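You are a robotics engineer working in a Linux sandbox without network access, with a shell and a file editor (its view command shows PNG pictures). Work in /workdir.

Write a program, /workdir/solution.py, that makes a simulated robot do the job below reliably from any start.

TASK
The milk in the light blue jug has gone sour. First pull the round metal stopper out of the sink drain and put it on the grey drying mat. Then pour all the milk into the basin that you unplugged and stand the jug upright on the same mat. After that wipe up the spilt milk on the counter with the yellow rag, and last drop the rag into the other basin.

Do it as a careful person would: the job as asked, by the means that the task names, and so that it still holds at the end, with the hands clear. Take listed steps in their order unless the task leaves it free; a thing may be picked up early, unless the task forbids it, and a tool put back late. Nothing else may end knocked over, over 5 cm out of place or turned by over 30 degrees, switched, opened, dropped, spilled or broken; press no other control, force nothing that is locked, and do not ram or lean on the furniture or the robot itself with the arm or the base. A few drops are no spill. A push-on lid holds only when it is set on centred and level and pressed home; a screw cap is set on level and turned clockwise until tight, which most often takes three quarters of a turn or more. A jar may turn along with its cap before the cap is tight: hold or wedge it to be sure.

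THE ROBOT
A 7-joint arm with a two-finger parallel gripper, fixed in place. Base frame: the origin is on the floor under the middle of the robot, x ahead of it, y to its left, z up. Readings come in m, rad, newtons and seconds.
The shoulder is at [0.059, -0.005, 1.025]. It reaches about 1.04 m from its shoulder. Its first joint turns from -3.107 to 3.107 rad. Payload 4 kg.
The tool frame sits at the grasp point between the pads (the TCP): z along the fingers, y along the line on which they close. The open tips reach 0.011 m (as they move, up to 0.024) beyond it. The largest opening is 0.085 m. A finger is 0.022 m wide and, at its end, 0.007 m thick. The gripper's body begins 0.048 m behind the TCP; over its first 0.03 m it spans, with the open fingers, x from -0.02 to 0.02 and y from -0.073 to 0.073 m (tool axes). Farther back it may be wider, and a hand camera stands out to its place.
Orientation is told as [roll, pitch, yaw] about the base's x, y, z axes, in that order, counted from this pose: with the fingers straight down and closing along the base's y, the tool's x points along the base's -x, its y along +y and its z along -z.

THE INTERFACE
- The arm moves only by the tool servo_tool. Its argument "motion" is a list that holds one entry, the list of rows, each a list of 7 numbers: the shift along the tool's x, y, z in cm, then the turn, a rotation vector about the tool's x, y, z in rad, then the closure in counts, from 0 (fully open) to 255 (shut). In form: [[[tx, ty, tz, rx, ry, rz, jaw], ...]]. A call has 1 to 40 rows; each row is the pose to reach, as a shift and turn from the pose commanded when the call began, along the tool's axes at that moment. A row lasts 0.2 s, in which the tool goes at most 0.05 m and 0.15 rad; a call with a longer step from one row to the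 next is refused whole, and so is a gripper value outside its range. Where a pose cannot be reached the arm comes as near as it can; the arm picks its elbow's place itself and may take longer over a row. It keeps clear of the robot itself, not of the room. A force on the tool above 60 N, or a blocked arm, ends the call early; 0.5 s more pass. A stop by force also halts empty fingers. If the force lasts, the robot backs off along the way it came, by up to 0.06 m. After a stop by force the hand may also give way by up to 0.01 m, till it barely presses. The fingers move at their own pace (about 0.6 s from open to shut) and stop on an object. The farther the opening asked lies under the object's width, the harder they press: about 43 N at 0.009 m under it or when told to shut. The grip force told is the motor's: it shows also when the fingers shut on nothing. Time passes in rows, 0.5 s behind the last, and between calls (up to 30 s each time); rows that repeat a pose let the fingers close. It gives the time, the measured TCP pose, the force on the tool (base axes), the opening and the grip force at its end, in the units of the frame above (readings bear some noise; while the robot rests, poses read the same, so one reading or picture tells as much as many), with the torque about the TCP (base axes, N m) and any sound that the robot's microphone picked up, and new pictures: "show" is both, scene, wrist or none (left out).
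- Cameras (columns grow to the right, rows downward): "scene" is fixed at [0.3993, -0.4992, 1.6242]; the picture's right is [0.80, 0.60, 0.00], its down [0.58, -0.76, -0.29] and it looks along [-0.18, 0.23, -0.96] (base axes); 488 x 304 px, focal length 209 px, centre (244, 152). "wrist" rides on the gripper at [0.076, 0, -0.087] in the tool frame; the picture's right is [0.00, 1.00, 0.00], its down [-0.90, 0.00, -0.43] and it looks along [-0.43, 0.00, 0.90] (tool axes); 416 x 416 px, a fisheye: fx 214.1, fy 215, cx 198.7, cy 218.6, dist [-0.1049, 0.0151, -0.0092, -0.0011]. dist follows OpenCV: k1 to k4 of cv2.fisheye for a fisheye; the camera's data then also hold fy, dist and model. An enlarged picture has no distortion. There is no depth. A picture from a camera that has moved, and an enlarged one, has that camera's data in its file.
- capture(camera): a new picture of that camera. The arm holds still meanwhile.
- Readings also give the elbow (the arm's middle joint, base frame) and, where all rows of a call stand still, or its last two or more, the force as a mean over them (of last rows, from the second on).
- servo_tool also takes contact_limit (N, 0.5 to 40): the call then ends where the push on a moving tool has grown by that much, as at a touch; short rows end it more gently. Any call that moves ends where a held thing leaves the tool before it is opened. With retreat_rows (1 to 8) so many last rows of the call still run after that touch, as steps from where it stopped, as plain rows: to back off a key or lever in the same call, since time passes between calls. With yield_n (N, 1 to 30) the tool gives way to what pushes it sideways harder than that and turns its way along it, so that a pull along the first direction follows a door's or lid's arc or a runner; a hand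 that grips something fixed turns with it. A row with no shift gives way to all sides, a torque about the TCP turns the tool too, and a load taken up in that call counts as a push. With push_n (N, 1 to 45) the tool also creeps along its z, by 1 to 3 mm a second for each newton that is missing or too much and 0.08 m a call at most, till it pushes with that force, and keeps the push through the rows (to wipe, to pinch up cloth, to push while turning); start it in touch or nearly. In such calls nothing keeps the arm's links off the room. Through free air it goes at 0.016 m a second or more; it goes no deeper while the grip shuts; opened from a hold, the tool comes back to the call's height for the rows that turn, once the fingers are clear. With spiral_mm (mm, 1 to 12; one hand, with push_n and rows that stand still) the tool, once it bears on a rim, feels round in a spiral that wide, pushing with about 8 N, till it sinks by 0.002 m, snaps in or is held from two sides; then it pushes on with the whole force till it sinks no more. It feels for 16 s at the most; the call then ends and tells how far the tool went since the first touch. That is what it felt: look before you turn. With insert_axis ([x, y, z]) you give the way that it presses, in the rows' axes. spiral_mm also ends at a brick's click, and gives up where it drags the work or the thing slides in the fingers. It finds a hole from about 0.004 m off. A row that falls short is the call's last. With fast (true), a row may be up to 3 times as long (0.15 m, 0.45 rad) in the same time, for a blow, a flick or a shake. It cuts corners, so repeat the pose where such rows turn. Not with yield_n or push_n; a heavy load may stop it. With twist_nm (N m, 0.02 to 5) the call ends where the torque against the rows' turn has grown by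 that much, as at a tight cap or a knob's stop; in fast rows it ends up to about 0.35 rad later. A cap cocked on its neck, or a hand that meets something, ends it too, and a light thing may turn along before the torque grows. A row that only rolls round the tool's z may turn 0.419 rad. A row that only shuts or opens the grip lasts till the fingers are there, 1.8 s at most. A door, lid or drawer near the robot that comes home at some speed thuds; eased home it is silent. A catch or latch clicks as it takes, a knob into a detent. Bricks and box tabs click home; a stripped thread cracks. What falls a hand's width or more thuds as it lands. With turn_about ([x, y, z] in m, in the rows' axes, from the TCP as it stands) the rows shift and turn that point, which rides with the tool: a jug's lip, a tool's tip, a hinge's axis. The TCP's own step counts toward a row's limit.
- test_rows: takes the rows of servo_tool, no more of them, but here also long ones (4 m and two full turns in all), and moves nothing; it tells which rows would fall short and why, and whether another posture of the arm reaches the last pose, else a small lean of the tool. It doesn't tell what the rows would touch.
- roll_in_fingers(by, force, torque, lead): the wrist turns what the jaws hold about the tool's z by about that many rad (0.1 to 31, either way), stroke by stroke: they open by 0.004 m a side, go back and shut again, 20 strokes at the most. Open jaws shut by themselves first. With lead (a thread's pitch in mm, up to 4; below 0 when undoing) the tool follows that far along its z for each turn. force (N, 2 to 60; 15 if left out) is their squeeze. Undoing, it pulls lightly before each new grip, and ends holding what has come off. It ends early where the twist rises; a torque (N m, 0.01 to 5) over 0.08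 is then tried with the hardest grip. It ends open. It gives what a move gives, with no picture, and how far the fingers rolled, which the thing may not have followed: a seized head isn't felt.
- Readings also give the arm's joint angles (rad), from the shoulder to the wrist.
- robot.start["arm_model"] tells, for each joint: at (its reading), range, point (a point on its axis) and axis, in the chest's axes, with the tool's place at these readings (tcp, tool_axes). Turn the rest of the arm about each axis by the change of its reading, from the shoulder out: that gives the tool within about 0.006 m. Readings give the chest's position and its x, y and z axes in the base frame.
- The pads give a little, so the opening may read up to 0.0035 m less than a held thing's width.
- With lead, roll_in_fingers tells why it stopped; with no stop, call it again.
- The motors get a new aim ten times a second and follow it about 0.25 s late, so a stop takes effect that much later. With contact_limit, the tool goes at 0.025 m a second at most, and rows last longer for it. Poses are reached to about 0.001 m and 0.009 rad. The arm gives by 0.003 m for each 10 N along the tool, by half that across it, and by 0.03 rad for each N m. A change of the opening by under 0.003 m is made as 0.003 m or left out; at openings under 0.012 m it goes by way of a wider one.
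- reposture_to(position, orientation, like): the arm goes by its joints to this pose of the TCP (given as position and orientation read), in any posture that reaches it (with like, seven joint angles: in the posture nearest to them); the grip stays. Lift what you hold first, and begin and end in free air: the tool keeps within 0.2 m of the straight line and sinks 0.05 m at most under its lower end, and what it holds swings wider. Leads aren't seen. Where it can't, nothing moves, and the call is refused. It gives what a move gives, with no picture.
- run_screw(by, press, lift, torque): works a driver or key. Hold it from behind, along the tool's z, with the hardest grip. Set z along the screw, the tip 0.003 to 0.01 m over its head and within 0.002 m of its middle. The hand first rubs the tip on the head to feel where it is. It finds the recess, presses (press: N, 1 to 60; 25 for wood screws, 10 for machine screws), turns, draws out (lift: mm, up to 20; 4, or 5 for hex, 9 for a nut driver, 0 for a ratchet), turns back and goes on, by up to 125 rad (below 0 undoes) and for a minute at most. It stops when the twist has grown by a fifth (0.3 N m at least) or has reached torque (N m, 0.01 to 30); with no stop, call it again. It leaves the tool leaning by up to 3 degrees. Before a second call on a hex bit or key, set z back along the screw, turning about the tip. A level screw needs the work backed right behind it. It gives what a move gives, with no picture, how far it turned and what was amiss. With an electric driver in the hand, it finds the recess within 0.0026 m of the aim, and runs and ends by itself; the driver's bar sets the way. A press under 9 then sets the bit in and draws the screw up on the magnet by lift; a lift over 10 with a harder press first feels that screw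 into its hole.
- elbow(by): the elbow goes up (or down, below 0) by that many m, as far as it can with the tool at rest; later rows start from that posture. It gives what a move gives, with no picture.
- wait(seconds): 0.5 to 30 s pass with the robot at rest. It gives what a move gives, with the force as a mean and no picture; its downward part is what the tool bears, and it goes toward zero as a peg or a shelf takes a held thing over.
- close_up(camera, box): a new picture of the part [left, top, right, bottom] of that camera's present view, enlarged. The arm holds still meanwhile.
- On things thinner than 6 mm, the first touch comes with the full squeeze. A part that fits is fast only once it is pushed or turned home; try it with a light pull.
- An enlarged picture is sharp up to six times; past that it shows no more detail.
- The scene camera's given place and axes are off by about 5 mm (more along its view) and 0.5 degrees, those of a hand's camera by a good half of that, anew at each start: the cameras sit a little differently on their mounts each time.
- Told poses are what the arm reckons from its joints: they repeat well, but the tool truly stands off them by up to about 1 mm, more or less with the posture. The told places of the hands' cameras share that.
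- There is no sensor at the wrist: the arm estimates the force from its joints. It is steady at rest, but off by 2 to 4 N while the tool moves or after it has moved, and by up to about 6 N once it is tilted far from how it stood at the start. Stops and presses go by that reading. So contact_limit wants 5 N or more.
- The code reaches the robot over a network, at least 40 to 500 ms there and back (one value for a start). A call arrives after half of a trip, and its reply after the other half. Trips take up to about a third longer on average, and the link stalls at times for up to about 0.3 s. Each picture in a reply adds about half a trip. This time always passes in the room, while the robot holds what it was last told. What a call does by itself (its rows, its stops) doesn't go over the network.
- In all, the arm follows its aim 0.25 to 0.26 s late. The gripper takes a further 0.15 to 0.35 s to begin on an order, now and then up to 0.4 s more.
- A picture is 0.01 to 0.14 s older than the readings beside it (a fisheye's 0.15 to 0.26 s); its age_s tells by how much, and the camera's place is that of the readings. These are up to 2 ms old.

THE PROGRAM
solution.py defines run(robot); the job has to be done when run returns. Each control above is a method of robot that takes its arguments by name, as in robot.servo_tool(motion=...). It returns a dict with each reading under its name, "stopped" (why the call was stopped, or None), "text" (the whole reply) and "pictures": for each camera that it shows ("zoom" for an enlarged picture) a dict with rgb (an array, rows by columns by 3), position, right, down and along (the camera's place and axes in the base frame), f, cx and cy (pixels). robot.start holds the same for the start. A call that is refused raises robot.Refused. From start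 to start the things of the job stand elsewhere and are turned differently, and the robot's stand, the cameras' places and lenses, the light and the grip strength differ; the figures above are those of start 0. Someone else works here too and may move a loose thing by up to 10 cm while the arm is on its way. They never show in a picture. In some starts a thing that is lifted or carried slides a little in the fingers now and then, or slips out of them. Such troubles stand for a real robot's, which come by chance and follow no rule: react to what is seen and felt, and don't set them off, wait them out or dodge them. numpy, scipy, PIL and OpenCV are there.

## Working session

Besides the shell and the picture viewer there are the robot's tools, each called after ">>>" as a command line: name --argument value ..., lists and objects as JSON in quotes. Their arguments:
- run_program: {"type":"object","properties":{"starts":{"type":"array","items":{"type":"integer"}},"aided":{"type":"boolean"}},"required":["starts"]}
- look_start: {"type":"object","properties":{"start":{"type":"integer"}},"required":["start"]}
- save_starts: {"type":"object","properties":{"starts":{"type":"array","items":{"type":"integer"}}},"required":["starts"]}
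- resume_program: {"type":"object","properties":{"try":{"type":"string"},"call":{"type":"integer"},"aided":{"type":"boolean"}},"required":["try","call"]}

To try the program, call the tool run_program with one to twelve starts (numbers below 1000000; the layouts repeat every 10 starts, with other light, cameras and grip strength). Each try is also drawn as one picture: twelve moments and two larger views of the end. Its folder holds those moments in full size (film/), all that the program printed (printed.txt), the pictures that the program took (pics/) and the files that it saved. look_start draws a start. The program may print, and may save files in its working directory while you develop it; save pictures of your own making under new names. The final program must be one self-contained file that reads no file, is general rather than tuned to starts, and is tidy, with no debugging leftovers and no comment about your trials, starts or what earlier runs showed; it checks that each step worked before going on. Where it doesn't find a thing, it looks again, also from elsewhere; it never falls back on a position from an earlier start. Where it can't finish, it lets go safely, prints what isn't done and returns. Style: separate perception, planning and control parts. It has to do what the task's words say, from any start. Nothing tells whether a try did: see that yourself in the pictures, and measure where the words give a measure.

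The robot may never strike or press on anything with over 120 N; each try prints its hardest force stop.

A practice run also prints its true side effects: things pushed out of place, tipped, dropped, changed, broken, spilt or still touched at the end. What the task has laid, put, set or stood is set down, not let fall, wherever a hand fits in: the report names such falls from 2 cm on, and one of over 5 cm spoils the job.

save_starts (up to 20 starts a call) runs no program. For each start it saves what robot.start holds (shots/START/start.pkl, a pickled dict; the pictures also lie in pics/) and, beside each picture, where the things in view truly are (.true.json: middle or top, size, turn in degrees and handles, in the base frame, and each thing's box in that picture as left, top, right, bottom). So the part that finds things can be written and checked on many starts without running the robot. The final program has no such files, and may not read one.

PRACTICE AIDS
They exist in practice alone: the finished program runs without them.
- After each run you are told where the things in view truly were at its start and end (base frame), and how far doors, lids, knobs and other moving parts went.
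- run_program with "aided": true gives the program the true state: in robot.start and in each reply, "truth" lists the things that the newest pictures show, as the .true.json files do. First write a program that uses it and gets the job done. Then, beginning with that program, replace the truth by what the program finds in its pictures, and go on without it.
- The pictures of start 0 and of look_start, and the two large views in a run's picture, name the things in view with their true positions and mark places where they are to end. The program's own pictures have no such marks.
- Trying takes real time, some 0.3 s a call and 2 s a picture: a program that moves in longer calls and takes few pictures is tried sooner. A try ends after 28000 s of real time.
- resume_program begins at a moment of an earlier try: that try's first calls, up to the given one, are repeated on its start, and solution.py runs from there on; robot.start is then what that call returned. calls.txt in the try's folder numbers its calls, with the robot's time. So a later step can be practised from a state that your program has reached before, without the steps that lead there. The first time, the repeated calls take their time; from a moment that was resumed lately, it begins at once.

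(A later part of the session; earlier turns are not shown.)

>>> run_program --starts '[40,41,42,43,44,45,46,47,48,49]' --aided true

```text
start 40: the program ran to its end; ended at 384 s after 207 calls; force stops 0; side effects: none; picture: runs/019_start40/film.png
truly, at the start (base frame, m): sink stopper middle [0.38, -0.493, 0.742], turned -45.0 degrees; drying mat middle [0.763, -0.093, 0.917], turned -46.0 degrees; milk jug middle [0.502, 0.153, 0.975], turned 9.0 degrees; washing-up sink middle [0.38, -0.493, 0.811], turned -45.0 degrees; yellow rag middle [0.175, -0.566, 0.915], its own corners [[0.098, -0.528, 0.884], [0.207, -0.639, 0.881], [0.253, -0.602, 0.896], [0.144, -0.49, 0.894]], 47% lying open; disposer sink middle [0.1, -0.772, 0.824], turned -45.0 degrees
truly, at the end (base frame, m): sink stopper middle [0.531, -0.084, 0.935], turned -11.0 degrees; drying mat middle [0.763, -0.093, 0.917], turned -46.0 degrees; milk jug middle [0.624, -0.195, 0.979], turned -143.0 degrees; washing-up sink middle [0.38, -0.493, 0.811], turned -45.0 degrees; yellow rag middle [0.093, -0.654, 0.758], its own corners [[0.072, -0.706, 0.747], [0.166, -0.637, 0.748], [0.094, -0.61, 0.748], [0.044, -0.63, 0.748]], 49% lying open; disposer sink middle [0.1, -0.772, 0.824], turned -45.0 degrees; loofah scrubber middle [0.259, -0.646, 0.938]
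truly, parts that move: faucet lever turns from 0 (shut) to 28 (open) degrees: -0 at the start, -0 to -0 on the way, -0 at the end; faucet spout turns from -45 (shut) to 45 (open) degrees: 33 at the start, 33 to 33 on the way, 33 at the end; range front right burner dial turns from 0 (shut) to 240 (open) degrees: 0 at the start, 0 to 0 on the way, 0 at the end; range back right burner dial turns from 0 (shut) to 240 (open) degrees: 0 at the start, 0 to 0 on the way, 0 at the end; faucet mixer turns from -40 (shut) to 40 (open) degrees: 30 at the start, 30 to 30 on the way, 30 at the end; disposer plate turns from 0 (shut) to 360 (open) degrees: 0 at the start, 0 to 0 on the way, 0 at the end; narrow drawer slides from 0 (shut) to 420 (open) mm: 0 at the start, 0 to 0 on the way, 0 at the end
All steps are done.

start 41: the program ran to its end; ended at 431 s after 194 calls; force stops 0; side effects: none; picture: runs/019_start41/film.png
truly, at the start (base frame, m): sink stopper middle [0.617, 0.12, 0.742], turned 0.0 degrees; drying mat middle [0.646, 0.615, 0.917], turned -1.0 degrees; milk jug middle [0.239, 0.554, 0.975], turned 0.0 degrees; washing-up sink middle [0.617, 0.12, 0.811], turned 0.0 degrees; yellow rag middle [0.524, -0.076, 0.915], its own corners [[0.443, -0.104, 0.884], [0.598, -0.106, 0.881], [0.604, -0.047, 0.896], [0.448, -0.044, 0.894]], 47% lying open; disposer sink middle [0.617, -0.275, 0.824], turned 0.0 degrees; loofah scrubber middle [0.64, -0.074, 0.938]; faucet lever middle [0.833, -0.075, 1.063], turned to -0.0 degrees (shut 0.0, open 28.0); faucet spout middle [0.824, -0.085, 1.008], turned to 33.0 degrees (shut -45.0, open 45.0)
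truly, at the end (base frame, m): sink stopper middle [0.477, 0.456, 0.935], turned 8.0 degrees; drying mat middle [0.646, 0.615, 0.917], turned -1.0 degrees; milk jug middle [0.62, 0.441, 0.979], turned -89.0 degrees; washing-up sink middle [0.617, 0.12, 0.811], turned 0.0 degrees; yellow rag middle [0.528, -0.198, 0.76], its own corners [[0.551, -0.243, 0.748], [0.57, -0.152, 0.749], [0.484, -0.156, 0.748], [0.488, -0.212, 0.748]], 43% lying open; disposer sink middle [0.617, -0.275, 0.824], turned 0.0 degrees; loofah scrubber middle [0.64, -0.074, 0.938]; faucet lever middle [0.833, -0.075, 1.063], turned to -0.0 degrees (shut 0.0, open 28.0); faucet spout middle [0.824, -0.085, 1.008], turned to 33.0 degrees (shut -45.0, open 45.0)
truly, parts that move: faucet lever turns from 0 (shut) to 28 (open) degrees: -0 at the start, -0 to -0 on the way, -0 at the end; faucet spout turns from -45 (shut) to 45 (open) degrees: 33 at the start, 33 to 33 on the way, 33 at the end; faucet mixer turns from -40 (shut) to 40 (open) degrees: 30 at the start, 30 to 30 on the way, 30 at the end; first sink cabinet door turns from 0 (shut) to 90 (open) degrees: 0 at the start, 0 to 0 on the way, 0 at the end; narrow drawer slides from 0 (shut) to 420 (open) mm: 0 at the start, 0 to 0 on the way, 0 at the end; disposer plate turns from 0 (shut) to 360 (open) degrees: 0 at the start, 0 to 0 on the way, 0 at the end
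All steps are done.

start 42: the program ran to its end; ended at 423 s after 196 calls; force stops 0; side effects: none; picture: runs/019_start42/film.png
truly, at the start (base frame, m): sink stopper middle [0.451, -0.493, 0.742], turned -45.0 degrees; drying mat middle [0.867, -0.059, 0.917], turned -46.0 degrees; milk jug middle [0.549, 0.107, 0.975], turned -52.0 degrees; washing-up sink middle [0.451, -0.493, 0.811], turned -45.0 degrees; yellow rag middle [0.246, -0.566, 0.915], its own corners [[0.169, -0.528, 0.884], [0.278, -0.639, 0.881], [0.324, -0.602, 0.896], [0.215, -0.49, 0.894]], 47% lying open; disposer sink middle [0.171, -0.772, 0.824], turned -45.0 degrees; loofah scrubber middle [0.33, -0.646, 0.938]
truly, at the end (base frame, m): sink stopper middle [0.637, -0.052, 0.935], turned -19.0 degrees; drying mat middle [0.867, -0.059, 0.917], turned -46.0 degrees; milk jug middle [0.733, -0.163, 0.979], turned -134.0 degrees; washing-up sink middle [0.451, -0.493, 0.811], turned -45.0 degrees; yellow rag middle [0.17, -0.658, 0.757], its own corners [[0.172, -0.724, 0.748], [0.247, -0.639, 0.751], [0.175, -0.598, 0.748], [0.142, -0.66, 0.749]], 52% lying open; disposer sink middle [0.171, -0.772, 0.824], turned -45.0 degrees; loofah scrubber middle [0.33, -0.646, 0.938]
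truly, parts that move: range front right burner dial turns from 0 (shut) to 240 (open) degrees: 0 at the start, 0 to 0 on the way, 0 at the end; range back right burner dial turns from 0 (shut) to 240 (open) degrees: 0 at the start, 0 to 0 on the way, 0 at the end; faucet spout turns from -45 (shut) to 45 (open) degrees: 33 at the start, 33 to 33 on the way, 33 at the end; faucet lever turns from 0 (shut) to 28 (open) degrees: -0 at the start, -0 to -0 on the way, -0 at the end; disposer plate turns from 0 (shut) to 360 (open) degrees: 0 at the start, 0 to 0 on the way, 0 at the end; narrow drawer slides from 0 (shut) to 420 (open) mm: 0 at the start, 0 to 0 on the way, 0 at the end; faucet mixer turns from -40 (shut) to 40 (open) degrees: 30 at the start, 30 to 30 on the way, 30 at the end
All steps are done.

start 43: the program ran to its end; ended at 379 s after 193 calls; force stops 0; side effects: none; picture: runs/019_start43/film.png
truly, at the start (base frame, m): sink stopper middle [0.717, 0.02, 0.742], turned 0.0 degrees; drying mat middle [0.705, 0.581, 0.917], turned -1.0 degrees; milk jug middle [0.312, 0.562, 0.975], turned 1.0 degrees; washing-up sink middle [0.717, 0.02, 0.811], turned 0.0 degrees; yellow rag middle [0.624, -0.176, 0.915], its own corners [[0.543, -0.204, 0.884], [0.698, -0.206, 0.881], [0.704, -0.147, 0.896], [0.548, -0.144, 0.894]], 47% lying open; disposer sink middle [0.717, -0.375, 0.824], turned 0.0 degrees
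truly, at the end (base frame, m): sink stopper middle [0.549, 0.393, 0.935], turned 8.0 degrees; drying mat middle [0.705, 0.581, 0.917], turned -1.0 degrees; milk jug middle [0.689, 0.417, 0.979], turned -90.0 degrees; washing-up sink middle [0.717, 0.02, 0.811], turned 0.0 degrees; yellow rag middle [0.635, -0.304, 0.761], its own corners [[0.652, -0.342, 0.748], [0.681, -0.249, 0.749], [0.599, -0.255, 0.748], [0.601, -0.295, 0.748]], 44% lying open; disposer sink middle [0.717, -0.375, 0.824], turned 0.0 degrees; loofah scrubber middle [0.74, -0.174, 0.938]
truly, parts that move: faucet spout turns from -45 (shut) to 45 (open) degrees: 33 at the start, 33 to 33 on the way, 33 at the end; faucet lever turns from 0 (shut) to 28 (open) degrees: -0 at the start, -0 to -0 on the way, -0 at the end; faucet mixer turns from -40 (shut) to 40 (open) degrees: 30 at the start, 30 to 30 on the way, 30 at the end; disposer plate turns from 0 (shut) to 360 (open) degrees: 0 at the start, 0 to 0 on the way, 0 at the end; narrow drawer slides from 0 (shut) to 420 (open) mm: 0 at the start, 0 to 0 on the way, 0 at the end; hand soap pump slides from 0 (shut) to 13 (open) mm: -0 at the start, -0 to -0 on the way, -0 at the end
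Setback: stopped in row 19: the held thing left the tool; the commanded pose is now the measured one
All steps are done.

start 44: the program ran to its end; ended at 363 s after 195 calls; force stops 0; side effects: none; picture: runs/019_start44/film.png
truly, at the start (base frame, m): sink stopper middle [0.451, -0.422, 0.742], turned -45.0 degrees; drying mat middle [0.858, -0.129, 0.917], turned -46.0 degrees; milk jug middle [0.52, 0.197, 0.975], turned 170.0 degrees; washing-up sink middle [0.451, -0.422, 0.811], turned -45.0 degrees; yellow rag middle [0.246, -0.495, 0.915], its own corners [[0.169, -0.457, 0.884], [0.278, -0.569, 0.881], [0.324, -0.531, 0.896], [0.215, -0.419, 0.894]], 47% lying open; disposer sink middle [0.171, -0.701, 0.824], turned -45.0 degrees; loofah scrubber middle [0.33, -0.575, 0.938]
truly, at the end (base frame, m): sink stopper middle [0.626, -0.124, 0.935], turned -23.0 degrees; drying mat middle [0.858, -0.129, 0.917], turned -46.0 degrees; milk jug middle [0.724, -0.235, 0.979], turned -134.0 degrees; washing-up sink middle [0.451, -0.422, 0.811], turned -45.0 degrees; yellow rag middle [0.169, -0.587, 0.756], its own corners [[0.163, -0.653, 0.748], [0.241, -0.569, 0.749], [0.171, -0.554, 0.748], [0.119, -0.571, 0.747]], 51% lying open; disposer sink middle [0.171, -0.701, 0.824], turned -45.0 degrees; loofah scrubber middle [0.33, -0.575, 0.938]
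truly, parts that move: faucet lever turns from 0 (shut) to 28 (open) degrees: -0 at the start, -0 to -0 on the way, -0 at the end; faucet spout turns from -45 (shut) to 45 (open) degrees: 33 at the start, 33 to 33 on the way, 33 at the end; faucet mixer turns from -40 (shut) to 40 (open) degrees: 30 at the start, 30 to 30 on the way, 30 at the end; disposer plate turns from 0 (shut) to 360 (open) degrees: 0 at the start, 0 to 0 on the way, 0 at the end; narrow drawer slides from 0 (shut) to 420 (open) mm: 0 at the start, 0 to 0 on the way, 0 at the end; hand soap pump slides from 0 (shut) to 13 (open) mm: -0 at the start, -0 to -0 on the way, -0 at the end
All steps are done.

start 45: the program ran to its end; ended at 356 s after 193 calls; force stops 0; side effects: none; picture: runs/019_start45/film.png
truly, at the start (base frame, m): sink stopper middle [0.617, 0.22, 0.742], turned 0.0 degrees; drying mat middle [0.699, 0.715, 0.917], turned -1.0 degrees; milk jug middle [0.224, 0.686, 0.975], turned -141.0 degrees; washing-up sink middle [0.617, 0.22, 0.811], turned 0.0 degrees; yellow rag middle [0.524, 0.024, 0.915], its own corners [[0.443, -0.004, 0.884], [0.598, -0.006, 0.881], [0.604, 0.053, 0.896], [0.448, 0.056, 0.894]], 47% lying open; disposer sink middle [0.617, -0.175, 0.824], turned 0.0 degrees
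truly, at the end (base frame, m): sink stopper middle [0.535, 0.551, 0.935], turned 0.0 degrees; drying mat middle [0.699, 0.715, 0.917], turned -1.0 degrees; milk jug middle [0.678, 0.545, 0.979], turned -89.0 degrees; washing-up sink middle [0.617, 0.22, 0.811], turned 0.0 degrees; yellow rag middle [0.528, -0.092, 0.76], its own corners [[0.496, -0.075, 0.749], [0.499, -0.129, 0.75], [0.568, -0.153, 0.748], [0.587, -0.061, 0.748]], 39% lying open; disposer sink middle [0.617, -0.175, 0.824], turned 0.0 degrees; loofah scrubber middle [0.64, 0.026, 0.938]; faucet lever middle [0.833, 0.025, 1.063], turned to -0.0 degrees (shut 0.0, open 28.0); faucet spout middle [0.824, 0.015, 1.008], turned to 33.0 degrees (shut -45.0, open 45.0)
truly, parts that move: faucet lever turns from 0 (shut) to 28 (open) degrees: -0 at the start, -0 to -0 on the way, -0 at the end; faucet spout turns from -45 (shut) to 45 (open) degrees: 33 at the start, 33 to 33 on the way, 33 at the end; faucet mixer turns from -40 (shut) to 40 (open) degrees: 30 at the start, 30 to 30 on the way, 30 at the end; hand soap pump slides from 0 (shut) to 13 (open) mm: -0 at the start, -0 to -0 on the way, -0 at the end; narrow drawer slides from 0 (shut) to 420 (open) mm: 0 at the start, 0 to 0 on the way, 0 at the end; disposer plate turns from 0 (shut) to 360 (open) degrees: 0 at the start, 0 to 0 on the way, 0 at the end
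All steps are done.

start 46: the program ran to its end; ended at 394 s after 208 calls; force stops 0; side effects: none; picture: runs/019_start46/film.png
truly, at the start (base frame, m): sink stopper middle [0.38, -0.422, 0.742], turned -45.0 degrees; drying mat middle [0.762, -0.104, 0.917], turned -46.0 degrees; milk jug middle [0.405, 0.192, 0.975], turned 47.0 degrees; washing-up sink middle [0.38, -0.422, 0.811], turned -45.0 degrees; yellow rag middle [0.176, -0.495, 0.915], its own corners [[0.098, -0.457, 0.884], [0.207, -0.569, 0.881], [0.253, -0.531, 0.896], [0.145, -0.419, 0.894]], 47% lying open; disposer sink middle [0.101, -0.701, 0.824], turned -45.0 degrees; loofah scrubber middle [0.259, -0.576, 0.938]
truly, at the end (base frame, m): sink stopper middle [0.532, -0.093, 0.935], turned -18.0 degrees; drying mat middle [0.762, -0.104, 0.917], turned -46.0 degrees; milk jug middle [0.618, -0.207, 0.979], turned -144.0 degrees; washing-up sink middle [0.38, -0.422, 0.811], turned -45.0 degrees; yellow rag middle [0.089, -0.589, 0.755], its own corners [[0.105, -0.678, 0.743], [0.152, -0.561, 0.749], [0.103, -0.543, 0.748], [0.06, -0.563, 0.747]], 54% lying open; disposer sink middle [0.101, -0.701, 0.824], turned -45.0 degrees; loofah scrubber middle [0.259, -0.576, 0.938]; faucet lever middle [0.395, -0.712, 1.063], turned to -0.0 degrees (shut 0.0, open 28.0)
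truly, parts that move: faucet lever turns from 0 (shut) to 28 (open) degrees: -0 at the start, -0 to -0 on the way, -0 at the end; faucet spout turns from -45 (shut) to 45 (open) degrees: 33 at the start, 33 to 33 on the way, 33 at the end; faucet mixer turns from -40 (shut) to 40 (open) degrees: 30 at the start, 30 to 30 on the way, 30 at the end; disposer plate turns from 0 (shut) to 360 (open) degrees: 0 at the start, 0 to 0 on the way, 0 at the end; narrow drawer slides from 0 (shut) to 420 (open) mm: 0 at the start, 0 to 0 on the way, 0 at the end
All steps are done.

start 47: the program ran to its end; ended at 376 s after 183 calls; force stops 0; side effects: none; picture: runs/019_start47/film.png
truly, at the start (base frame, m): sink stopper middle [0.617, -0.08, 0.742], turned 0.0 degrees; drying mat middle [0.605, 0.498, 0.917], turned -1.0 degrees; milk jug middle [0.225, 0.475, 0.975], turned -71.0 degrees; washing-up sink middle [0.617, -0.08, 0.811], turned 0.0 degrees; yellow rag middle [0.524, -0.276, 0.915], its own corners [[0.443, -0.304, 0.884], [0.598, -0.306, 0.881], [0.604, -0.247, 0.896], [0.448, -0.244, 0.894]], 47% lying open; disposer sink middle [0.617, -0.475, 0.824], turned 0.0 degrees
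truly, at the end (base frame, m): sink stopper middle [0.439, 0.344, 0.935], turned 27.0 degrees; drying mat middle [0.605, 0.498, 0.917], turned -1.0 degrees; milk jug middle [0.58, 0.328, 0.979], turned -98.0 degrees; washing-up sink middle [0.617, -0.08, 0.811], turned 0.0 degrees; yellow rag middle [0.529, -0.39, 0.758], its own corners [[0.569, -0.43, 0.748], [0.562, -0.337, 0.748], [0.48, -0.356, 0.748], [0.491, -0.425, 0.749]], 45% lying open; disposer sink middle [0.617, -0.475, 0.824], turned 0.0 degrees; loofah scrubber middle [0.641, -0.274, 0.938]
truly, parts that move: faucet lever turns from 0 (shut) to 28 (open) degrees: -0 at the start, -0 to -0 on the way, -0 at the end; faucet spout turns from -45 (shut) to 45 (open) degrees: 33 at the start, 33 to 33 on the way, 33 at the end; faucet mixer turns from -40 (shut) to 40 (open) degrees: 30 at the start, 30 to 30 on the way, 30 at the end; first sink cabinet door turns from 0 (shut) to 90 (open) degrees: 0 at the start, 0 to 0 on the way, 0 at the end; disposer plate turns from 0 (shut) to 360 (open) degrees: 0 at the start, 0 to 0 on the way, 0 at the end; narrow drawer slides from 0 (shut) to 420 (open) mm: 0 at the start, 0 to 0 on the way, 0 at the end; hand soap pump slides from 0 (shut) to 13 (open) mm: -0 at the start, -0 to -0 on the way, -0 at the end
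All steps are done.

start 48: the program ran to its end; ended at 396 s after 206 calls; force stops 0; side effects: none; picture: runs/019_start48/film.png
truly, at the start (base frame, m): sink stopper middle [0.617, 0.12, 0.742], turned 0.0 degrees; drying mat middle [0.605, 0.663, 0.917], turned -1.0 degrees; milk jug middle [0.276, 0.624, 0.975], turned 112.0 degrees; washing-up sink middle [0.617, 0.12, 0.811], turned 0.0 degrees; yellow rag middle [0.524, -0.076, 0.915], its own corners [[0.443, -0.104, 0.884], [0.598, -0.106, 0.881], [0.604, -0.047, 0.896], [0.448, -0.044, 0.894]], 47% lying open; disposer sink middle [0.617, -0.275, 0.824], turned 0.0 degrees; loofah scrubber middle [0.64, -0.074, 0.938]
truly, at the end (base frame, m): sink stopper middle [0.436, 0.5, 0.935], turned 8.0 degrees; drying mat middle [0.605, 0.663, 0.917], turned -1.0 degrees; milk jug middle [0.578, 0.488, 0.979], turned -94.0 degrees; washing-up sink middle [0.617, 0.12, 0.811], turned 0.0 degrees; yellow rag middle [0.53, -0.188, 0.761], its own corners [[0.579, -0.244, 0.748], [0.549, -0.145, 0.749], [0.486, -0.163, 0.748], [0.487, -0.225, 0.751]], 43% lying open; disposer sink middle [0.617, -0.275, 0.824], turned 0.0 degrees; loofah scrubber middle [0.64, -0.074, 0.938]; faucet lever middle [0.833, -0.075, 1.063], turned to -0.0 degrees (shut 0.0, open 28.0); faucet spout middle [0.824, -0.085, 1.008], turned to 33.0 degrees (shut -45.0, open 45.0)
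truly, parts that move: faucet lever turns from 0 (shut) to 28 (open) degrees: -0 at the start, -0 to -0 on the way, -0 at the end; faucet spout turns from -45 (shut) to 45 (open) degrees: 33 at the start, 33 to 33 on the way, 33 at the end; faucet mixer turns from -40 (shut) to 40 (open) degrees: 30 at the start, 30 to 30 on the way, 30 at the end; narrow drawer slides from 0 (shut) to 420 (open) mm: 0 at the start, 0 to 0 on the way, 0 at the end; disposer plate turns from 0 (shut) to 360 (open) degrees: 0 at the start, 0 to 0 on the way, 0 at the end; hand soap pump slides from 0 (shut) to 13 (open) mm: -0 at the start, -0 to -0 on the way, -0 at the end
All steps are done.

start 49: the program ran to its end; ended at 412 s after 208 calls; force stops 0; side effects: none; picture: runs/019_start49/film.png
truly, at the start (base frame, m): sink stopper middle [0.567, -0.13, 0.742], turned 0.0 degrees; drying mat middle [0.555, 0.436, 0.917], turned -1.0 degrees; milk jug middle [0.215, 0.422, 0.975], turned 90.0 degrees; washing-up sink middle [0.567, -0.13, 0.811], turned 0.0 degrees; yellow rag middle [0.474, -0.326, 0.915], its own corners [[0.393, -0.354, 0.884], [0.548, -0.356, 0.881], [0.554, -0.297, 0.896], [0.398, -0.294, 0.894]], 47% lying open; disposer sink middle [0.567, -0.525, 0.824], turned 0.0 degrees
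truly, at the end (base frame, m): sink stopper middle [0.45, 0.269, 0.935], turned 34.0 degrees; drying mat middle [0.555, 0.436, 0.917], turned -1.0 degrees; milk jug middle [0.595, 0.264, 0.979], turned -99.0 degrees; washing-up sink middle [0.567, -0.13, 0.811], turned 0.0 degrees; yellow rag middle [0.478, -0.449, 0.76], its own corners [[0.5, -0.498, 0.748], [0.512, -0.392, 0.749], [0.457, -0.402, 0.748], [0.436, -0.474, 0.748]], 44% lying open; disposer sink middle [0.567, -0.525, 0.824], turned 0.0 degrees; loofah scrubber middle [0.59, -0.324, 0.938]; faucet lever middle [0.783, -0.325, 1.063], turned to -0.0 degrees (shut 0.0, open 28.0)
truly, parts that move: range front right burner dial turns from 0 (shut) to 240 (open) degrees: 0 at the start, 0 to 0 on the way, 0 at the end; faucet lever turns from 0 (shut) to 28 (open) degrees: -0 at the start, -0 to -0 on the way, -0 at the end; faucet spout turns from -45 (shut) to 45 (open) degrees: 33 at the start, 33 to 33 on the way, 33 at the end; faucet mixer turns from -40 (shut) to 40 (open) degrees: 30 at the start, 30 to 30 on the way, 30 at the end; first sink cabinet door turns from 0 (shut) to 90 (open) degrees: 0 at the start, 0 to 0 on the way, 0 at the end; disposer plate turns from 0 (shut) to 360 (open) degrees: 0 at the start, 0 to 0 on the way, 0 at the end; narrow drawer slides from 0 (shut) to 420 (open) mm: 0 at the start, 0 to 0 on the way, 0 at the end
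All steps are done.
```

```bash
cd /workdir; wc -l src/*; cat runs/019_start43/log.txt | head -80; cat runs/019_start43/printed.txt
```

```text
   97 src/a_head.py
  157 src/b_view.py
  163 src/c_room.py
  115 src/d_things.py
  137 src/e_jug.py
  293 src/f_plan.py
   72 src/g_arm.py
  414 src/h_job.py
 1448 total
# find_things t 0.0
    REPOSTURE [ 0.41  0.08 -0.1   1.1   0.01  1.96  2.64] -> [ 0.34  0.2  -0.22  1.09  0.05  1.77 -0.04]
    mv  [0.0589, 0.4088, 1.2204] F [-0.2, 1.8, 0.2] w 0.0852 q [1.1, 0.24, -0.68, 1.08, 0.18, 1.78, -0.14] 
    mv  [0.0604, 0.4599, 1.2199] F [-0.9, 0.7, 1.7] w 0.0852 q [1.09, 0.24, -0.67, 1.11, 0.19, 1.58, -0.14] 
   look 1
    mv  [0.2893, 0.3994, 1.2192] F [-0.1, 2.8, 0.0] w 0.0852 q [0.71, 0.21, -0.45, 1.12, 0.11, 1.56, -0.08] 
   look 2
    mv  [0.4579, 0.2288, 1.2205] F [0.2, 2.2, 0.0] w 0.0852 q [0.35, 0.19, -0.22, 1.13, 0.04, 1.57, -0.04] 
   look 3
    mv  [0.5217, 0.001, 1.2202] F [0.2, 1.4, 1.4] w 0.0852 q [0.02, 0.19, 0.02, 1.12, -0.0, 1.58, 0.01] 
   look 4
    mv  [0.4575, -0.2316, 1.2186] F [-1.3, 1.0, 1.2] w 0.0852 q [-0.33, 0.18, 0.27, 1.14, -0.07, 1.57, 0.06] 
   look 5
    mv  [0.2905, -0.3982, 1.2186] F [2.0, 1.0, 2.7] w 0.0852 q [-0.67, 0.18, 0.52, 1.15, -0.13, 1.57, 0.1] 
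   look 6
    mv  [0.059, -0.4603, 1.2207] F [0.3, 2.1, 1.1] w 0.0852 q [-1.02, 0.2, 0.75, 1.15, -0.18, 1.58, 0.15] 
   look 7
    mv  [0.2672, 0.3543, 1.2212] F [1.3, 0.8, -0.3] w 0.0852 q [0.74, 0.21, -0.42, 1.08, 0.1, 1.77, -0.08] 
    mv  [0.2896, 0.3984, 1.2201] F [-0.7, 0.2, -1.0] w 0.0852 q [0.74, 0.21, -0.42, 1.11, 0.1, 1.58, -0.08] 
    mv  [0.2902, 0.3982, 1.2196] F [-0.4, -0.6, 2.9] w 0.0852 q [1.36, 0.32, -0.31, 1.29, 0.95, 1.76, -1.76] 
   look 8
    mv  [0.2898, 0.3984, 1.2194] F [-0.6, 1.2, -1.4] w 0.0852 q [0.78, 0.2, -0.35, 1.13, 0.09, 1.56, -0.06] 
    mv  [0.2893, 0.3979, 1.2201] F [-1.1, 2.1, 0.3] w 0.0852 q [0.19, 0.34, -0.49, 1.28, -0.71, 1.6, 1.6] 
   look 9
    mv  [0.2899, 0.399, 1.2198] F [0.3, 0.8, 0.8] w 0.0852 q [0.73, 0.2, -0.43, 1.12, 0.11, 1.57, -0.09] 
  drains [(array([ 0.724 , -0.374 ,  0.7365]), np.float32(0.98), np.float32(0.14)), (array([0.7212, 0.0237, 0.7391]), np.float32(0.9), np.float32(0.45))]
# note_loose_things t 64.0
  find_rag (array([ 0.6348, -0.1741,  0.9037]), 143) true [0.624, -0.176, 0.915]
  jugs [array([0.2999, 0.5599, 0.9137]), array([0.9079, 0.0719, 0.9137]), array([0.9079, 0.1319, 0.9137])] rag [ 0.6348 -0.1741  0.9037]
  mount [ 0.0004 -0.0005 -0.0059] [ 0.0047 -0.0051 -0.0027] counter 0.9137 white [1.0631 1.     0.8927] drains [0.7212 0.0237 0.7391] [ 0.724  -0.374   0.7365] inward 0.4 spot [0.5399 0.4279 0.9337]
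# stopper_is_on_mat t 64.0
    mv  [0.471, 0.0141, 1.2203] F [0.9, 1.8, 0.2] w 0.0852 q [0.04, 0.2, 0.01, 1.08, -0.0, 1.77, 0.01] 
    mv  [0.5886, 0.0183, 0.9574] F [1.0, 1.7, 0.7] w 0.0852 q [0.04, 0.35, 0.0, 1.85, 0.01, 0.51, -0.0] 
   look 10
  find_stopper [0.7212 0.0227 0.7391]
  stopper False [0.7212 0.0227 0.7391] true [0.717, 0.02, 0.742]
# take_stopper t 76.0
    mv  [0.7188, 0.0222, 0.8527] F [-0.3, 1.2, 0.6] w 0.0483 q [0.05, 0.79, 0.03, 1.36, -0.04, 0.67, 0.04] 
   look 11
  find_stopper [0.7222 0.0227 0.7391]
    mv  [0.7197, 0.0223, 0.7931] F [0.5, 3.6, 2.0] w 0.0483 q [0.05, 0.88, 0.03, 1.4, -0.05, 0.55, 0.03] 
    mv {'contact_limit': 8} [0.719, 0.0223, 0.7609] F [0.4, 1.5, 2.1] w 0.0483 q [0.04, 0.94, 0.02, 1.41, -0.05, 0.49, 0.04] stopped in row 10: the force on the tool changed by as much as was ask
    mv  [0.7179, 0.0229, 0.7654] F [-0.3, 1.4, -0.5] w 0.0483 q [0.04, 0.92, 0.02, 1.41, -0.05, 0.49, 0.04] 
    grip 255  [0.718, 0.0229, 0.7656] F [0.2, 1.7, 0.0] w 0.0213 g 25.6 
    mv  [0.7179, 0.0221, 0.7955] F [0.6, 1.4, -1.0] w 0.0213 q [0.04, 0.88, 0.03, 1.4, -0.04, 0.55, 0.04] 
# put_stopper_on_mat t 88.7
    mv  [0.5362, 0.428, 0.9812] F [0.3, 3.4, 0.4] w 0.0 q [0.79, 0.64, -0.01, 1.21, 0.16, 1.02, -0.51] stopped in row 19: the held thing left the tool; the commanded pose is
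>>> Setback: stopped in row 19: the held thing left the tool; the commanded pose is now the measured one
# get_clear t 93.2
    grip 110  [0.5362, 0.4278, 0.9811] F [-0.1, 3.3, 0.6] w 0.0489 g 0.1 
    mv  [0.5189, 0.422, 1.11] F [-1.5, 0.2, 0.3] w 0.0489 q [0.8, 0.56, -0.02, 0.93, 0.15, 1.37, -0.47] 
# stopper_is_on_mat t 96.8
    mv  [0.4547, 0.3516, 1.0906] F [-1.6, 1.4, 0.2] w 0.0489 q [0.62, 0.22, -0.14, 1.56, 0.05, 0.92, -0.04] 
   look 12
  find_stopper [0.5499 0.3959 0.9337]
  stopper True [0.5499 0.3959 0.9337] true [0.549, 0.393, 0.935]
# locate_jug t 99.8
    mv  [0.2213, 0.3768, 1.22] F [0.6, 3.0, 0.6] w 0.0489 q [0.92, 0.21, -0.35, 1.08, 0.08, 1.77, -0.06] 
    mv  [0.2637, 0.4739, 1.1039] F [-2.1, 1.9, 1.6] w 0.0489 q [0.88, 0.2, -0.35, 1.56, 0.1, 0.96, -0.09] 
   look 13
  jugfit [0.3022 0.5648 0.916 ] yaw 0.6 tilt 0.0 q 0.97 err [1.3 3.  1. ] yaw -0.4 truetilt 0
  full True
# turn_jug t 106.1
    mv  [0.2949, 0.5276, 1.0803] F [-0.3, 2.0, 1.8] w 0.0348 q [0.94, 0.75, -0.6, 0.74, 0.39, 1.74, 1.64] 
   look 14
  jugfit [0.301  0.5632 0.9164] yaw 1.5 tilt 0.0 q 0.85 err [0.1 1.4 1.4] yaw 0.5 truetilt 0
    mv  [0.2942, 0.5257, 1.0652] F [0.6, 0.6, 2.0] w 0.0348 q [0.92, 0.73, -0.6, 0.83, 0.39, 1.67, 1.62] 
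    mv {'contact_limit': 8} [0.2956, 0.5255, 1.0189] F [1.7, 2.7, -0.5] w 0.0348 q [0.9, 0.74, -0.6, 0.96, 0.4, 1.54, 1.6] 
    grip 255  [0.294, 0.527, 1.0203] F [-1.0, 4.5, 0.1] w 0.0075 g 25.8 
    mv  [0.2669, 0.5688, 1.0198] F [1.7, 3.1, 1.5] w 0.0084 q [1.13, 0.78, -0.25, 0.79, 0.19, 1.59, 0.11] 
    grip 150  [0.265, 0.568, 1.018] F [-1.9, 0.0, -0.2] w 0.0348 g 0.0 
    mv  [0.2645, 0.5682, 1.0876] F [2.7, 2.4, 0.0] w 0.0348 q [1.17, 0.82, -0.25, 0.49, 0.19, 1.85, 0.14] 
# locate_jug t 129.1
    mv  [0.2661, 0.4783, 1.1037] F [-0.3, 2.3, 0.4] w 0.0348 q [0.95, 0.2, -0.26, 1.54, 0.08, 0.96, -0.06] 
   look 15
  jugfit [0.3038 0.5694 0.9164] yaw -83.3 tilt 0.0 q 0.88 err [-3.2  2.3  1.4] yaw 0.7 truetilt 0
  full True
# take_jug t 132.6
    mv  [0.2561, 0.482, 1.0916] F [0.2, -0.4, 4.6] w 0.0249 q [1.65, 0.41, -0.1, 1.71, 1.16, 1.3, -2.06] 
   look 16
Setback: stopped in row 19: the held thing left the tool; the commanded pose is now the measured one
All steps are done.
```

```bash
cd /workdir; cat src/g_arm.py src/h_job.py
```

```text
# --------------------------------------------------------------------------------------------------
# Control
# --------------------------------------------------------------------------------------------------

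OPEN, ROUND_KNOB, ROUND_WALL, ROUND_HANDLE, SHUT = 0, 110, 150, 180, 255  # closures of the fingers
BRISK, STEADY, GENTLE = (0.04, 0.12), (0.02, 0.06), (0.005, 0.03)  # longest step and turn of a row


class Arm:
    """Moves the tool and the fingers, and keeps the latest readings."""

    def __init__(self, robot, plan):
        self.robot, self.plan = robot, plan
        self.jaw = OPEN
        self.trail = []  # the poses gone through since the fingers last opened or shut
        self.read(robot.start)

    def read(self, reply):
        axes = Rotation.from_euler('xyz', reply['orientation']).as_matrix() @ FINGERS_DOWN
        self.pose = Pose(np.array(reply['position'], float), axes)
        self.joints, self.width = np.array(reply['joint angles']), reply['width']
        return reply

    @property
    def holding(self):
        return self.jaw == SHUT and self.width > 0.0015

    def follow(self, poses, pace, **options):
        """Go through the poses; returns why the arm did not get to the last one, or None."""
        while poses:
            poses = [self.plan.within_reach(pose) for pose in subdivide(self.pose, poses, *pace)]
            poses = subdivide(self.pose, poses, 0.045, 0.14)
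            batch, poses = poses[:40], poses[40:]
            steps = [self.pose.inverse() @ pose for pose in batch]
            rows = [np.r_[100 * step.p, turn_vector(step.R)].tolist() + [self.jaw] for step in steps]
            self.trail += batch
            stopped = self.read(self.robot.servo_tool(motion=[rows], **options))['stopped']
            distance, angle = gap(self.pose, batch[-1])
            if stopped or distance > 0.02 or angle > 0.12:
                return stopped or 'the arm fell short of a pose'
        return None

    def move(self, poses, pace=BRISK, **options):
        trouble = self.follow(poses, pace, **options)
        if trouble:
            raise Setback(trouble)

    def feel(self, pose, force=8):
        """Go slowly to a pose; returns whether something was touched on the way."""
        return self.follow([pose], GENTLE, contact_limit=force) is not None

    def rise(self, by, pace=BRISK):
        self.move([self.pose.shifted(by * UP)], pace)

    def grip(self, jaw, rows=1, **options):
        self.jaw = jaw
        self.read(self.robot.servo_tool(motion=[[[0, 0, 0, 0, 0, 0, jaw]] * rows], **options))
        self.trail = [self.pose]

    def wait(self, seconds):
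        self.read(self.robot.wait(seconds=seconds))

    def picture(self):
        """A wrist picture, taken once the hand has come to rest."""
        self.wait(0.5)
        return self.robot.capture(camera='wrist')['pictures']['wrist']

    def reposture(self, pose, joints):
        angles = Rotation.from_matrix(pose.R @ FINGERS_DOWN.T).as_euler('xyz')
        self.read(self.robot.reposture_to(position=pose.p.tolist(), orientation=angles.tolist(), like=joints.tolist()))


class Job:
    """The steps of the job. Each looks first, acts, checks the result and raises Setback if that is amiss."""

    def __init__(self, robot):
        self.plan = Planner(robot.start)
        self.arm = Arm(robot, self.plan)
        self.mount, self.white = upright(np.zeros(3)), np.ones(3)  # corrections of the wrist camera
        self.surveys = 0
        self.drain = self.other_drain = self.mat_grid = self.mat = None
        self.stopper = self.rag = self.spill = None
        self.jug_places = []
        self.release = OPEN  # the closure that lets go of what is being handled

    # Getting about and looking

    def take_posture(self, pose):
        """Bring the arm into its usual posture at a pose in free air, if it is far from that."""
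        joints = self.plan.kinematics.solve([pose])[0][0]
        if np.abs(joints - self.arm.joints).max() > 0.35:
            with contextlib.suppress(self.arm.robot.Refused):
                self.arm.reposture(pose, joints)

    def travel(self, goal):
        departure, arrival = self.plan.transit(self.arm.pose, goal)
        if len(departure) > 1:
            self.arm.move(departure)
            self.take_posture(departure[-1])
            departure = []
        self.arm.move(departure + arrival)

    def look(self):
        view = View(self.arm.picture(), self.arm.pose, self.arm.width, self.white)
        view.pose = view.pose @ self.mount
        return view

    def look_from(self, pose):
        self.travel(pose)
        return self.look()

    def look_down(self, point, distance):
        """A view of a point from above; for a point down in a basin the hand stays over the rim."""
        return self.look_from(self.plan.looking(point, max(distance, self.plan.counter + 0.17 - point[2])))

    def look_twice(self, point):
        side = 0.07 * heading(self.plan.azimuth(point) + math.pi / 2)
        return [self.look_down(point + sign * side, 0.28) for sign in (-1, 1)]

    def look_round(self):
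        poses = self.plan.survey(self.surveys, self.arm.pose.p)
        self.surveys += 1
        views = [self.look_from(poses[0])]
        for pose in poses[1:]:
            self.arm.move([pose])
            views.append(self.look())
        return views

    def look_aslant(self, point):
        perch, poses = self.plan.slanting_looks(point)
        self.travel(perch)
        views = []
        for pose in poses:
            views.append(self.look_from(pose))
            self.arm.move([perch])
        return views

    def counter_grid(self, cell):
        return Grid(at_height(self.plan.shoulder, self.plan.counter), 0.95, cell)

    def find_things(self):
        """Look round, calibrate the camera on the stone, and note where everything is."""
        plan = self.plan
        self.take_posture(plan.perch(plan.azimuth(self.arm.pose.p)))
        self.mount = upright(np.zeros(3))
        views = self.look_round()
        counter = rough_counter_height(views)
        self.mount, plan.counter = calibrate(views + self.look_aslant(stoniest_place(views, counter)), counter)
        for view in views:
            view.pose = view.pose @ self.mount
        drains = sorted(find_drains(views, plan.counter), key=lambda drain: -drain.shine)
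        if len(drains) < 2:
            raise Setback('the two drains were not found')
        self.drain, self.other_drain, self.white = drains[0].point, drains[1].point, drains[0].white
        self.stopper = self.drain
        across = np.cross(self.drain - self.other_drain, UP)
        plan.inward = bearing(across * np.dot(across, self.drain - plan.shoulder))
        for view in views:
            view.balance(self.white)
        self.mat_grid = self.counter_grid(0.004)
        self.mat = find_mat(views, self.mat_grid)
        if self.mat is None:
            raise Setback('the mat was not found')
        self.note_loose_things(views)

    def note_loose_things(self, views):
        plan = self.plan
        self.jug_places = jug_candidates(views, plan.shoulder, 0.85, plan.counter)
        rag = find_rag(views, plan.counter)
        self.rag = None if rag is None else rag.mean(0)

    def search(self):
        """Look round anew for the loose things, with the fingers close together so that they hide less."""
        if not self.arm.holding:
            self.arm.jaw = ROUND_HANDLE
        views = self.look_round()
        self.note_loose_things(views)
        return views

    def not_found(self, name):
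        """Search for the sake of the next attempt, and give up this one."""
        self.search()
        return Setback(f'{name} was not found')

    # The stopper

    def unplug(self):
        if not self.stopper_is_on_mat():
            self.take_stopper()
            self.put_stopper_on_mat()
            if not self.stopper_is_on_mat():
                raise Setback('the stopper is not on the mat')

    def stopper_spot(self):
        spot = self.plan.mat_spot(self.mat_grid, self.mat, self.drain)
        return spot + (MAT_THICKNESS + STOPPER_HEIGHT / 2) * UP

    def stopper_is_on_mat(self):
        """Find the stopper: where it last was, or else anywhere from the mat to the drain."""
        spot = self.stopper_spot()
        for place in (self.stopper, at_height((self.drain + spot) / 2, spot[2]), self.drain, spot):
            view = self.look_down(place, 0.28)
            for z in sorted((self.drain[2], spot[2]), key=lambda z: abs(z - place[2])):
                found = find_stopper(view, at_height(place, z), 0.2, least=0.69)
                if found is not None:
                    self.stopper = found
                    return z > self.plan.counter and mat_all_round(view, at_height(found, self.plan.counter), 0.05)
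        raise Setback('the stopper was not found')

    def take_stopper(self):
        arm = self.arm
        arm.jaw = self.release = ROUND_KNOB
        view = self.look_from(self.plan.knob_grasp(self.stopper).shifted(0.09 * UP))
        stopper = find_stopper(view, self.stopper, 0.03, least=0.56)
        if stopper is None:
            raise Setback('the stopper is no longer under the hand')
        grasp = self.plan.knob_grasp(stopper)
        arm.move([grasp.shifted(0.03 * UP)])
        if arm.feel(grasp.shifted(-0.02 * UP)):
            arm.rise(0.005, GENTLE)
        arm.grip(SHUT)
        arm.rise(0.03, GENTLE)
        if abs(arm.width - KNOB_WIDTH) > 0.008:
            raise Setback('the fingers missed the stopper\'s knob')

    def put_stopper_on_mat(self):
        arm, spot = self.arm, self.stopper_spot()
        down = self.plan.knob_grasp(spot, along_mat=True)
        over = down.shifted(0.06 * UP)
        self.stopper = spot
        arm.move([Pose(at_height(arm.pose.p, over.p[2]), arm.pose.R), over, down.shifted(0.025 * UP)])
        if arm.feel(down.shifted(-0.012 * UP), 6) and arm.pose.p[2] > down.p[2] + 0.006:
            arm.feel(down.shifted(-0.012 * UP), 8)
        arm.grip(ROUND_KNOB)
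        arm.rise(0.1)

    # The jug

    def empty_jug(self):
        jug, full = self.locate_jug()
        if full or not self.stands_on_mat(jug):
            for _ in range(5):
                if self.plan.handle_is_handy(jug) or self.stands_on_mat(jug):
                    break
                self.turn_jug(jug)
                jug, _ = self.locate_jug()
            grip = self.take_jug(jug)
            grip = self.pour(grip)
            self.put_jug_on_mat(grip)
            jug, full = self.locate_jug()
            if full or not self.stands_on_mat(jug):
                raise Setback('there is still milk in the jug' if full else 'the jug does not stand on the mat')

    def stands_on_mat(self, jug):
        return self.mat[self.mat_grid.distances(jug.p) < JUG_WALL[0][1]].mean() > 0.85

    def locate_jug(self):
        """The pose of the standing jug, and whether there is milk in it."""
        for place in self.jug_places:
            view = self.look_down(place + 0.1 * UP, 0.21)
            for candidate in jug_candidates([view], place, 0.16, place[2], count=2):
                fit = fit_standing_jug(view, candidate)
                if fit.quality > 0.5:
                    self.jug_places = [at_height(fit.pose.p, place[2])]
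                    return upright(self.jug_places[0], fit.pose.yaw), holds_milk(view, fit.pose)
        raise self.not_found('the jug')

    def recheck_jug(self, jug):
        """The jug's pose as seen from where the hand is now, provided that it has hardly changed."""
        fit = refine_jug(self.look(), jug, (0.008, 0.004, 0.003))
        if fit.quality < 0.4 or apart(fit.pose.p, jug.p) > 0.012 or abs(wrap(fit.pose.yaw - jug.yaw)) > 0.2:
            raise Setback('the jug is not where it was')
        return upright(at_height(fit.pose.p, jug.p[2]), fit.pose.yaw)

    def turn_jug(self, jug):
        arm = self.arm
        over, *stroke = self.plan.jug_turn(jug)
        arm.jaw = self.release = ROUND_WALL
        self.travel(over)
        shift = self.recheck_jug(jug).p - jug.p
        stroke = [pose.shifted(shift) for pose in stroke]
        arm.move([stroke[0].shifted(0.045 * UP)])
        if arm.feel(stroke[0]) and arm.feel(stroke[0]):
            raise Setback('the fingers met the jug\'s rim')
        arm.grip(SHUT)
        arm.move(stroke[1:], STEADY)
        arm.grip(ROUND_WALL)
        arm.rise(0.07, STEADY)

    def take_jug(self, jug):
        """Lift the jug by its handle; returns the tool's pose in the jug's frame."""
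        arm = self.arm
        arm.jaw = self.release = ROUND_HANDLE
        self.travel(self.plan.handle_approach(jug)[0])
        jug = self.recheck_jug(jug)
        arm.move(self.plan.handle_approach(jug)[1:2], STEADY)
        jug = self.recheck_jug(jug)
        _, before, at = self.plan.handle_approach(jug)
        arm.move([before], STEADY)
        if arm.feel(at) and arm.feel(at):
            raise Setback('the fingers did not get round the handle')
        arm.move([jug @ HANDLE_GRIP], GENTLE)
        arm.grip(SHUT)
        grip = jug.inverse() @ arm.pose
        arm.rise(0.015, GENTLE)
        return self.check_grip(grip)

    def check_grip(self, grip):
        """The tool's pose in the frame of the held jug, corrected if that has slid in the fingers."""
        view = self.look()
        if abs(self.arm.width - HANDLE_WIDTH) > 0.006:
            raise Setback('the fingers do not hold the handle')
        fit = refine_jug(view, self.arm.pose @ grip.inverse(), (0.012, 0.006, 0.003), may_tilt=True)
        seen = fit.pose.inverse() @ self.arm.pose
        distance, angle = gap(grip, seen)
        if fit.quality < 0.45 or (distance < 0.008 and angle < radians(6)):
            return grip
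        if gap(HANDLE_GRIP, seen)[1] > radians(25):
            raise Setback('the jug has swung in the fingers')
        return seen

    def pour(self, grip):
        """Carry the jug to the unplugged basin, empty it and bring it upright again."""
        def tilting(first, last, step):
            return [plan.pouring(self.drain, tilt) @ grip for tilt in np.arange(first, last + step / 2, step)]

        arm, plan = self.arm, self.plan
        way = plan.jug_to_basin(arm.pose @ grip.inverse(), self.drain, self.stopper_spot())
        arm.move([jug @ grip for jug in way], STEADY)
        grip = self.check_grip(grip)
        arm.move(tilting(0, 39, 3) + tilting(40, 115, 1.5))
        arm.wait(4)
        arm.move(tilting(115, 0, -5))
        return self.check_grip(grip)

    def put_jug_on_mat(self, grip):
        arm, plan = self.arm, self.plan
        spot = plan.mat_spot(self.mat_grid, self.mat, self.drain, taken=self.stopper) + MAT_THICKNESS * UP
        jug = plan.jug_on_mat(spot, grip)
        arm.move([(jug @ grip).shifted(0.055 * UP)], STEADY)
        self.jug_places = [spot]
        down = jug @ self.check_grip(grip)
        arm.move([down.shifted(0.015 * UP)], STEADY)
        if arm.feel(down.shifted(-0.003 * UP), 6) and arm.pose.p[2] > down.p[2] + 0.005:
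            arm.feel(down.shifted(-0.003 * UP), 8)
        arm.grip(ROUND_HANDLE)
        over, before, at = plan.handle_approach(jug)
        arm.move([at], GENTLE)
        arm.move([before, over], STEADY)

    # The rag

    def wipe(self):
        if self.spill is None:
            self.spill = self.locate_spill()
        if not self.arm.holding:
            self.take_rag()
        self.wipe_up()

    def locate_spill(self):
        spill = find_spill(self.search(), self.counter_grid(0.003))
        if spill is not None:
            spill = find_spill(self.look_twice(spill.mean(0)), Grid(spill.mean(0), 0.2, 0.002))
        if spill is None:
            raise Setback('the spilt milk was not found')
        return spill

    def take_rag(self):
        arm, plan = self.arm, self.plan
        arm.jaw = self.release = OPEN
        rag = None if self.rag is None else find_rag(self.look_twice(self.rag), plan.counter)
        if rag is None:
            raise self.not_found('the rag')
        self.rag = rag.mean(0)
        grasp = plan.rag_grasp(rag, (self.drain, self.other_drain))
        view = self.look_from(Pose(at_height(grasp.p, plan.counter + 0.12), grasp.R))
        if not shows_rag(view, self.rag):
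            raise Setback('the rag is not where it was')
        arm.move([grasp.shifted(0.06 * UP)])
        arm.feel(grasp.shifted(-0.01 * UP))
        arm.grip(SHUT, rows=8, push_n=8)
        arm.rise(0.03, GENTLE)
        arm.rise(plan.counter + 0.12 - arm.pose.p[2], STEADY)
        if not arm.holding:
            raise Setback('the fingers missed the rag')

    def carry_rag(self, goal):
        way = self.plan.rag_way(self.arm.pose.p, goal.p, self.stopper_spot())
        self.arm.move(way)
        self.take_posture(way[-1])
        self.arm.move([goal])

    def wipe_up(self):
        """Wipe over the spill again and again, until a further pass makes no difference and no milk shows."""
        arm, plan = self.arm, self.plan
        middle = self.rag = self.spill.mean(0)
        watch = plan.looking_past(middle, self.drain)
        self.carry_rag(watch)
        before = self.look()
        for number in range(6):
            path = plan.wiping(self.spill, number)
            first = Pose(middle, path[0].R) if number == 0 else path[0]
            arm.move([first.shifted(0.17 * UP), first.shifted(0.055 * UP)])
            arm.feel(first.shifted(0.015 * UP), 6)
            if number == 0:
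                arm.wait(2)
            arm.move([Pose(at_height(pose.p, arm.pose.p[2]), pose.R) for pose in path], STEADY, push_n=5)
            arm.move([plan.reaching(at_height(arm.pose.p, watch.p[2])), watch])
            after = self.look()
            if not arm.holding:
                raise Setback('the rag slipped from the fingers')
            if number and darkening(before, after, self.spill) < 0.07:
                left = milk_left([after, self.look_from(watch.shifted(-0.08 * UP))], self.spill)
                if not left:
                    return
                self.spill = np.concatenate([self.spill] + left)
            before = after
        raise Setback('milk still shows on the counter')

    def drop_rag(self):
        arm = self.arm
        if not arm.holding and not self.rag_is_in_basin():
            self.take_rag()
        if arm.holding:
            drop = self.plan.rag_drop(self.other_drain, self.drain)
            self.carry_rag(drop.shifted(0.22 * UP))
            arm.move([drop], STEADY)
            arm.grip(ROUND_KNOB)
            self.rag = at_height(drop.p, self.other_drain[2])
            arm.rise(0.2, STEADY)
            if not self.rag_is_in_basin():
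                raise Setback('the rag is not in the other basin')

    def rag_is_in_basin(self):
        floor = at_height(self.plan.rag_drop(self.other_drain, self.drain).p, self.other_drain[2])
        rag = find_rag(self.look_twice(floor), self.plan.counter)
        if rag is None:
            return False
        self.rag = rag.mean(0)
        return self.rag[2] < self.plan.counter - 0.09 and apart(self.rag, self.other_drain) < 0.19

    # Setbacks

    def attempt(self, step, times):
        """Try a step until it passes its checks, getting clear after each setback."""
        for _ in range(times):
            try:
                step()
                return True
            except (Setback, self.arm.robot.Refused) as trouble:
                print(f'Setback: {trouble}')
                self.get_clear(keep_rag=True)
        return False

    def get_clear(self, keep_rag=False):
        """Set down what is held where it was taken, and withdraw the hand into free air."""
        arm = self.arm
        if not (keep_rag and arm.holding and self.release == OPEN):
            if arm.holding:
                *way, source = way_back(arm.pose, arm.trail)
                astray = arm.follow(way[:-2], STEADY)
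                arm.feel(arm.pose.shifted(-0.3 * UP) if astray else source)
            arm.grip(self.release)
        back = arm.pose.shifted(-0.06 * arm.pose.R[:, 2])
        if arm.pose.p[2] < self.plan.clear_height:
            arm.follow([back, Pose(at_height(back.p, max(back.p[2], self.plan.clear_height)), back.R)], STEADY)

    def park(self):
        self.arm.follow([self.plan.perch(self.plan.azimuth(self.arm.pose.p))], BRISK)


def run(robot):
    job = Job(robot)
    steps = ((job.find_things, 3, 'find the sink and the mat'),
             (job.unplug, 5, 'put the stopper on the mat'),
             (job.empty_jug, 7, 'pour the milk away and stand the jug on the mat'),
             (job.wipe, 5, 'wipe up the spilt milk'),
             (job.drop_rag, 4, 'drop the rag into the other basin'))
    for index, (step, times, _) in enumerate(steps):
        if not job.attempt(step, times):
            job.get_clear()
            print('Not done: ' + '; '.join(name for *_, name in steps[index:]) + '.')
            break
    else:
        print('All steps are done.')
    job.park()
```

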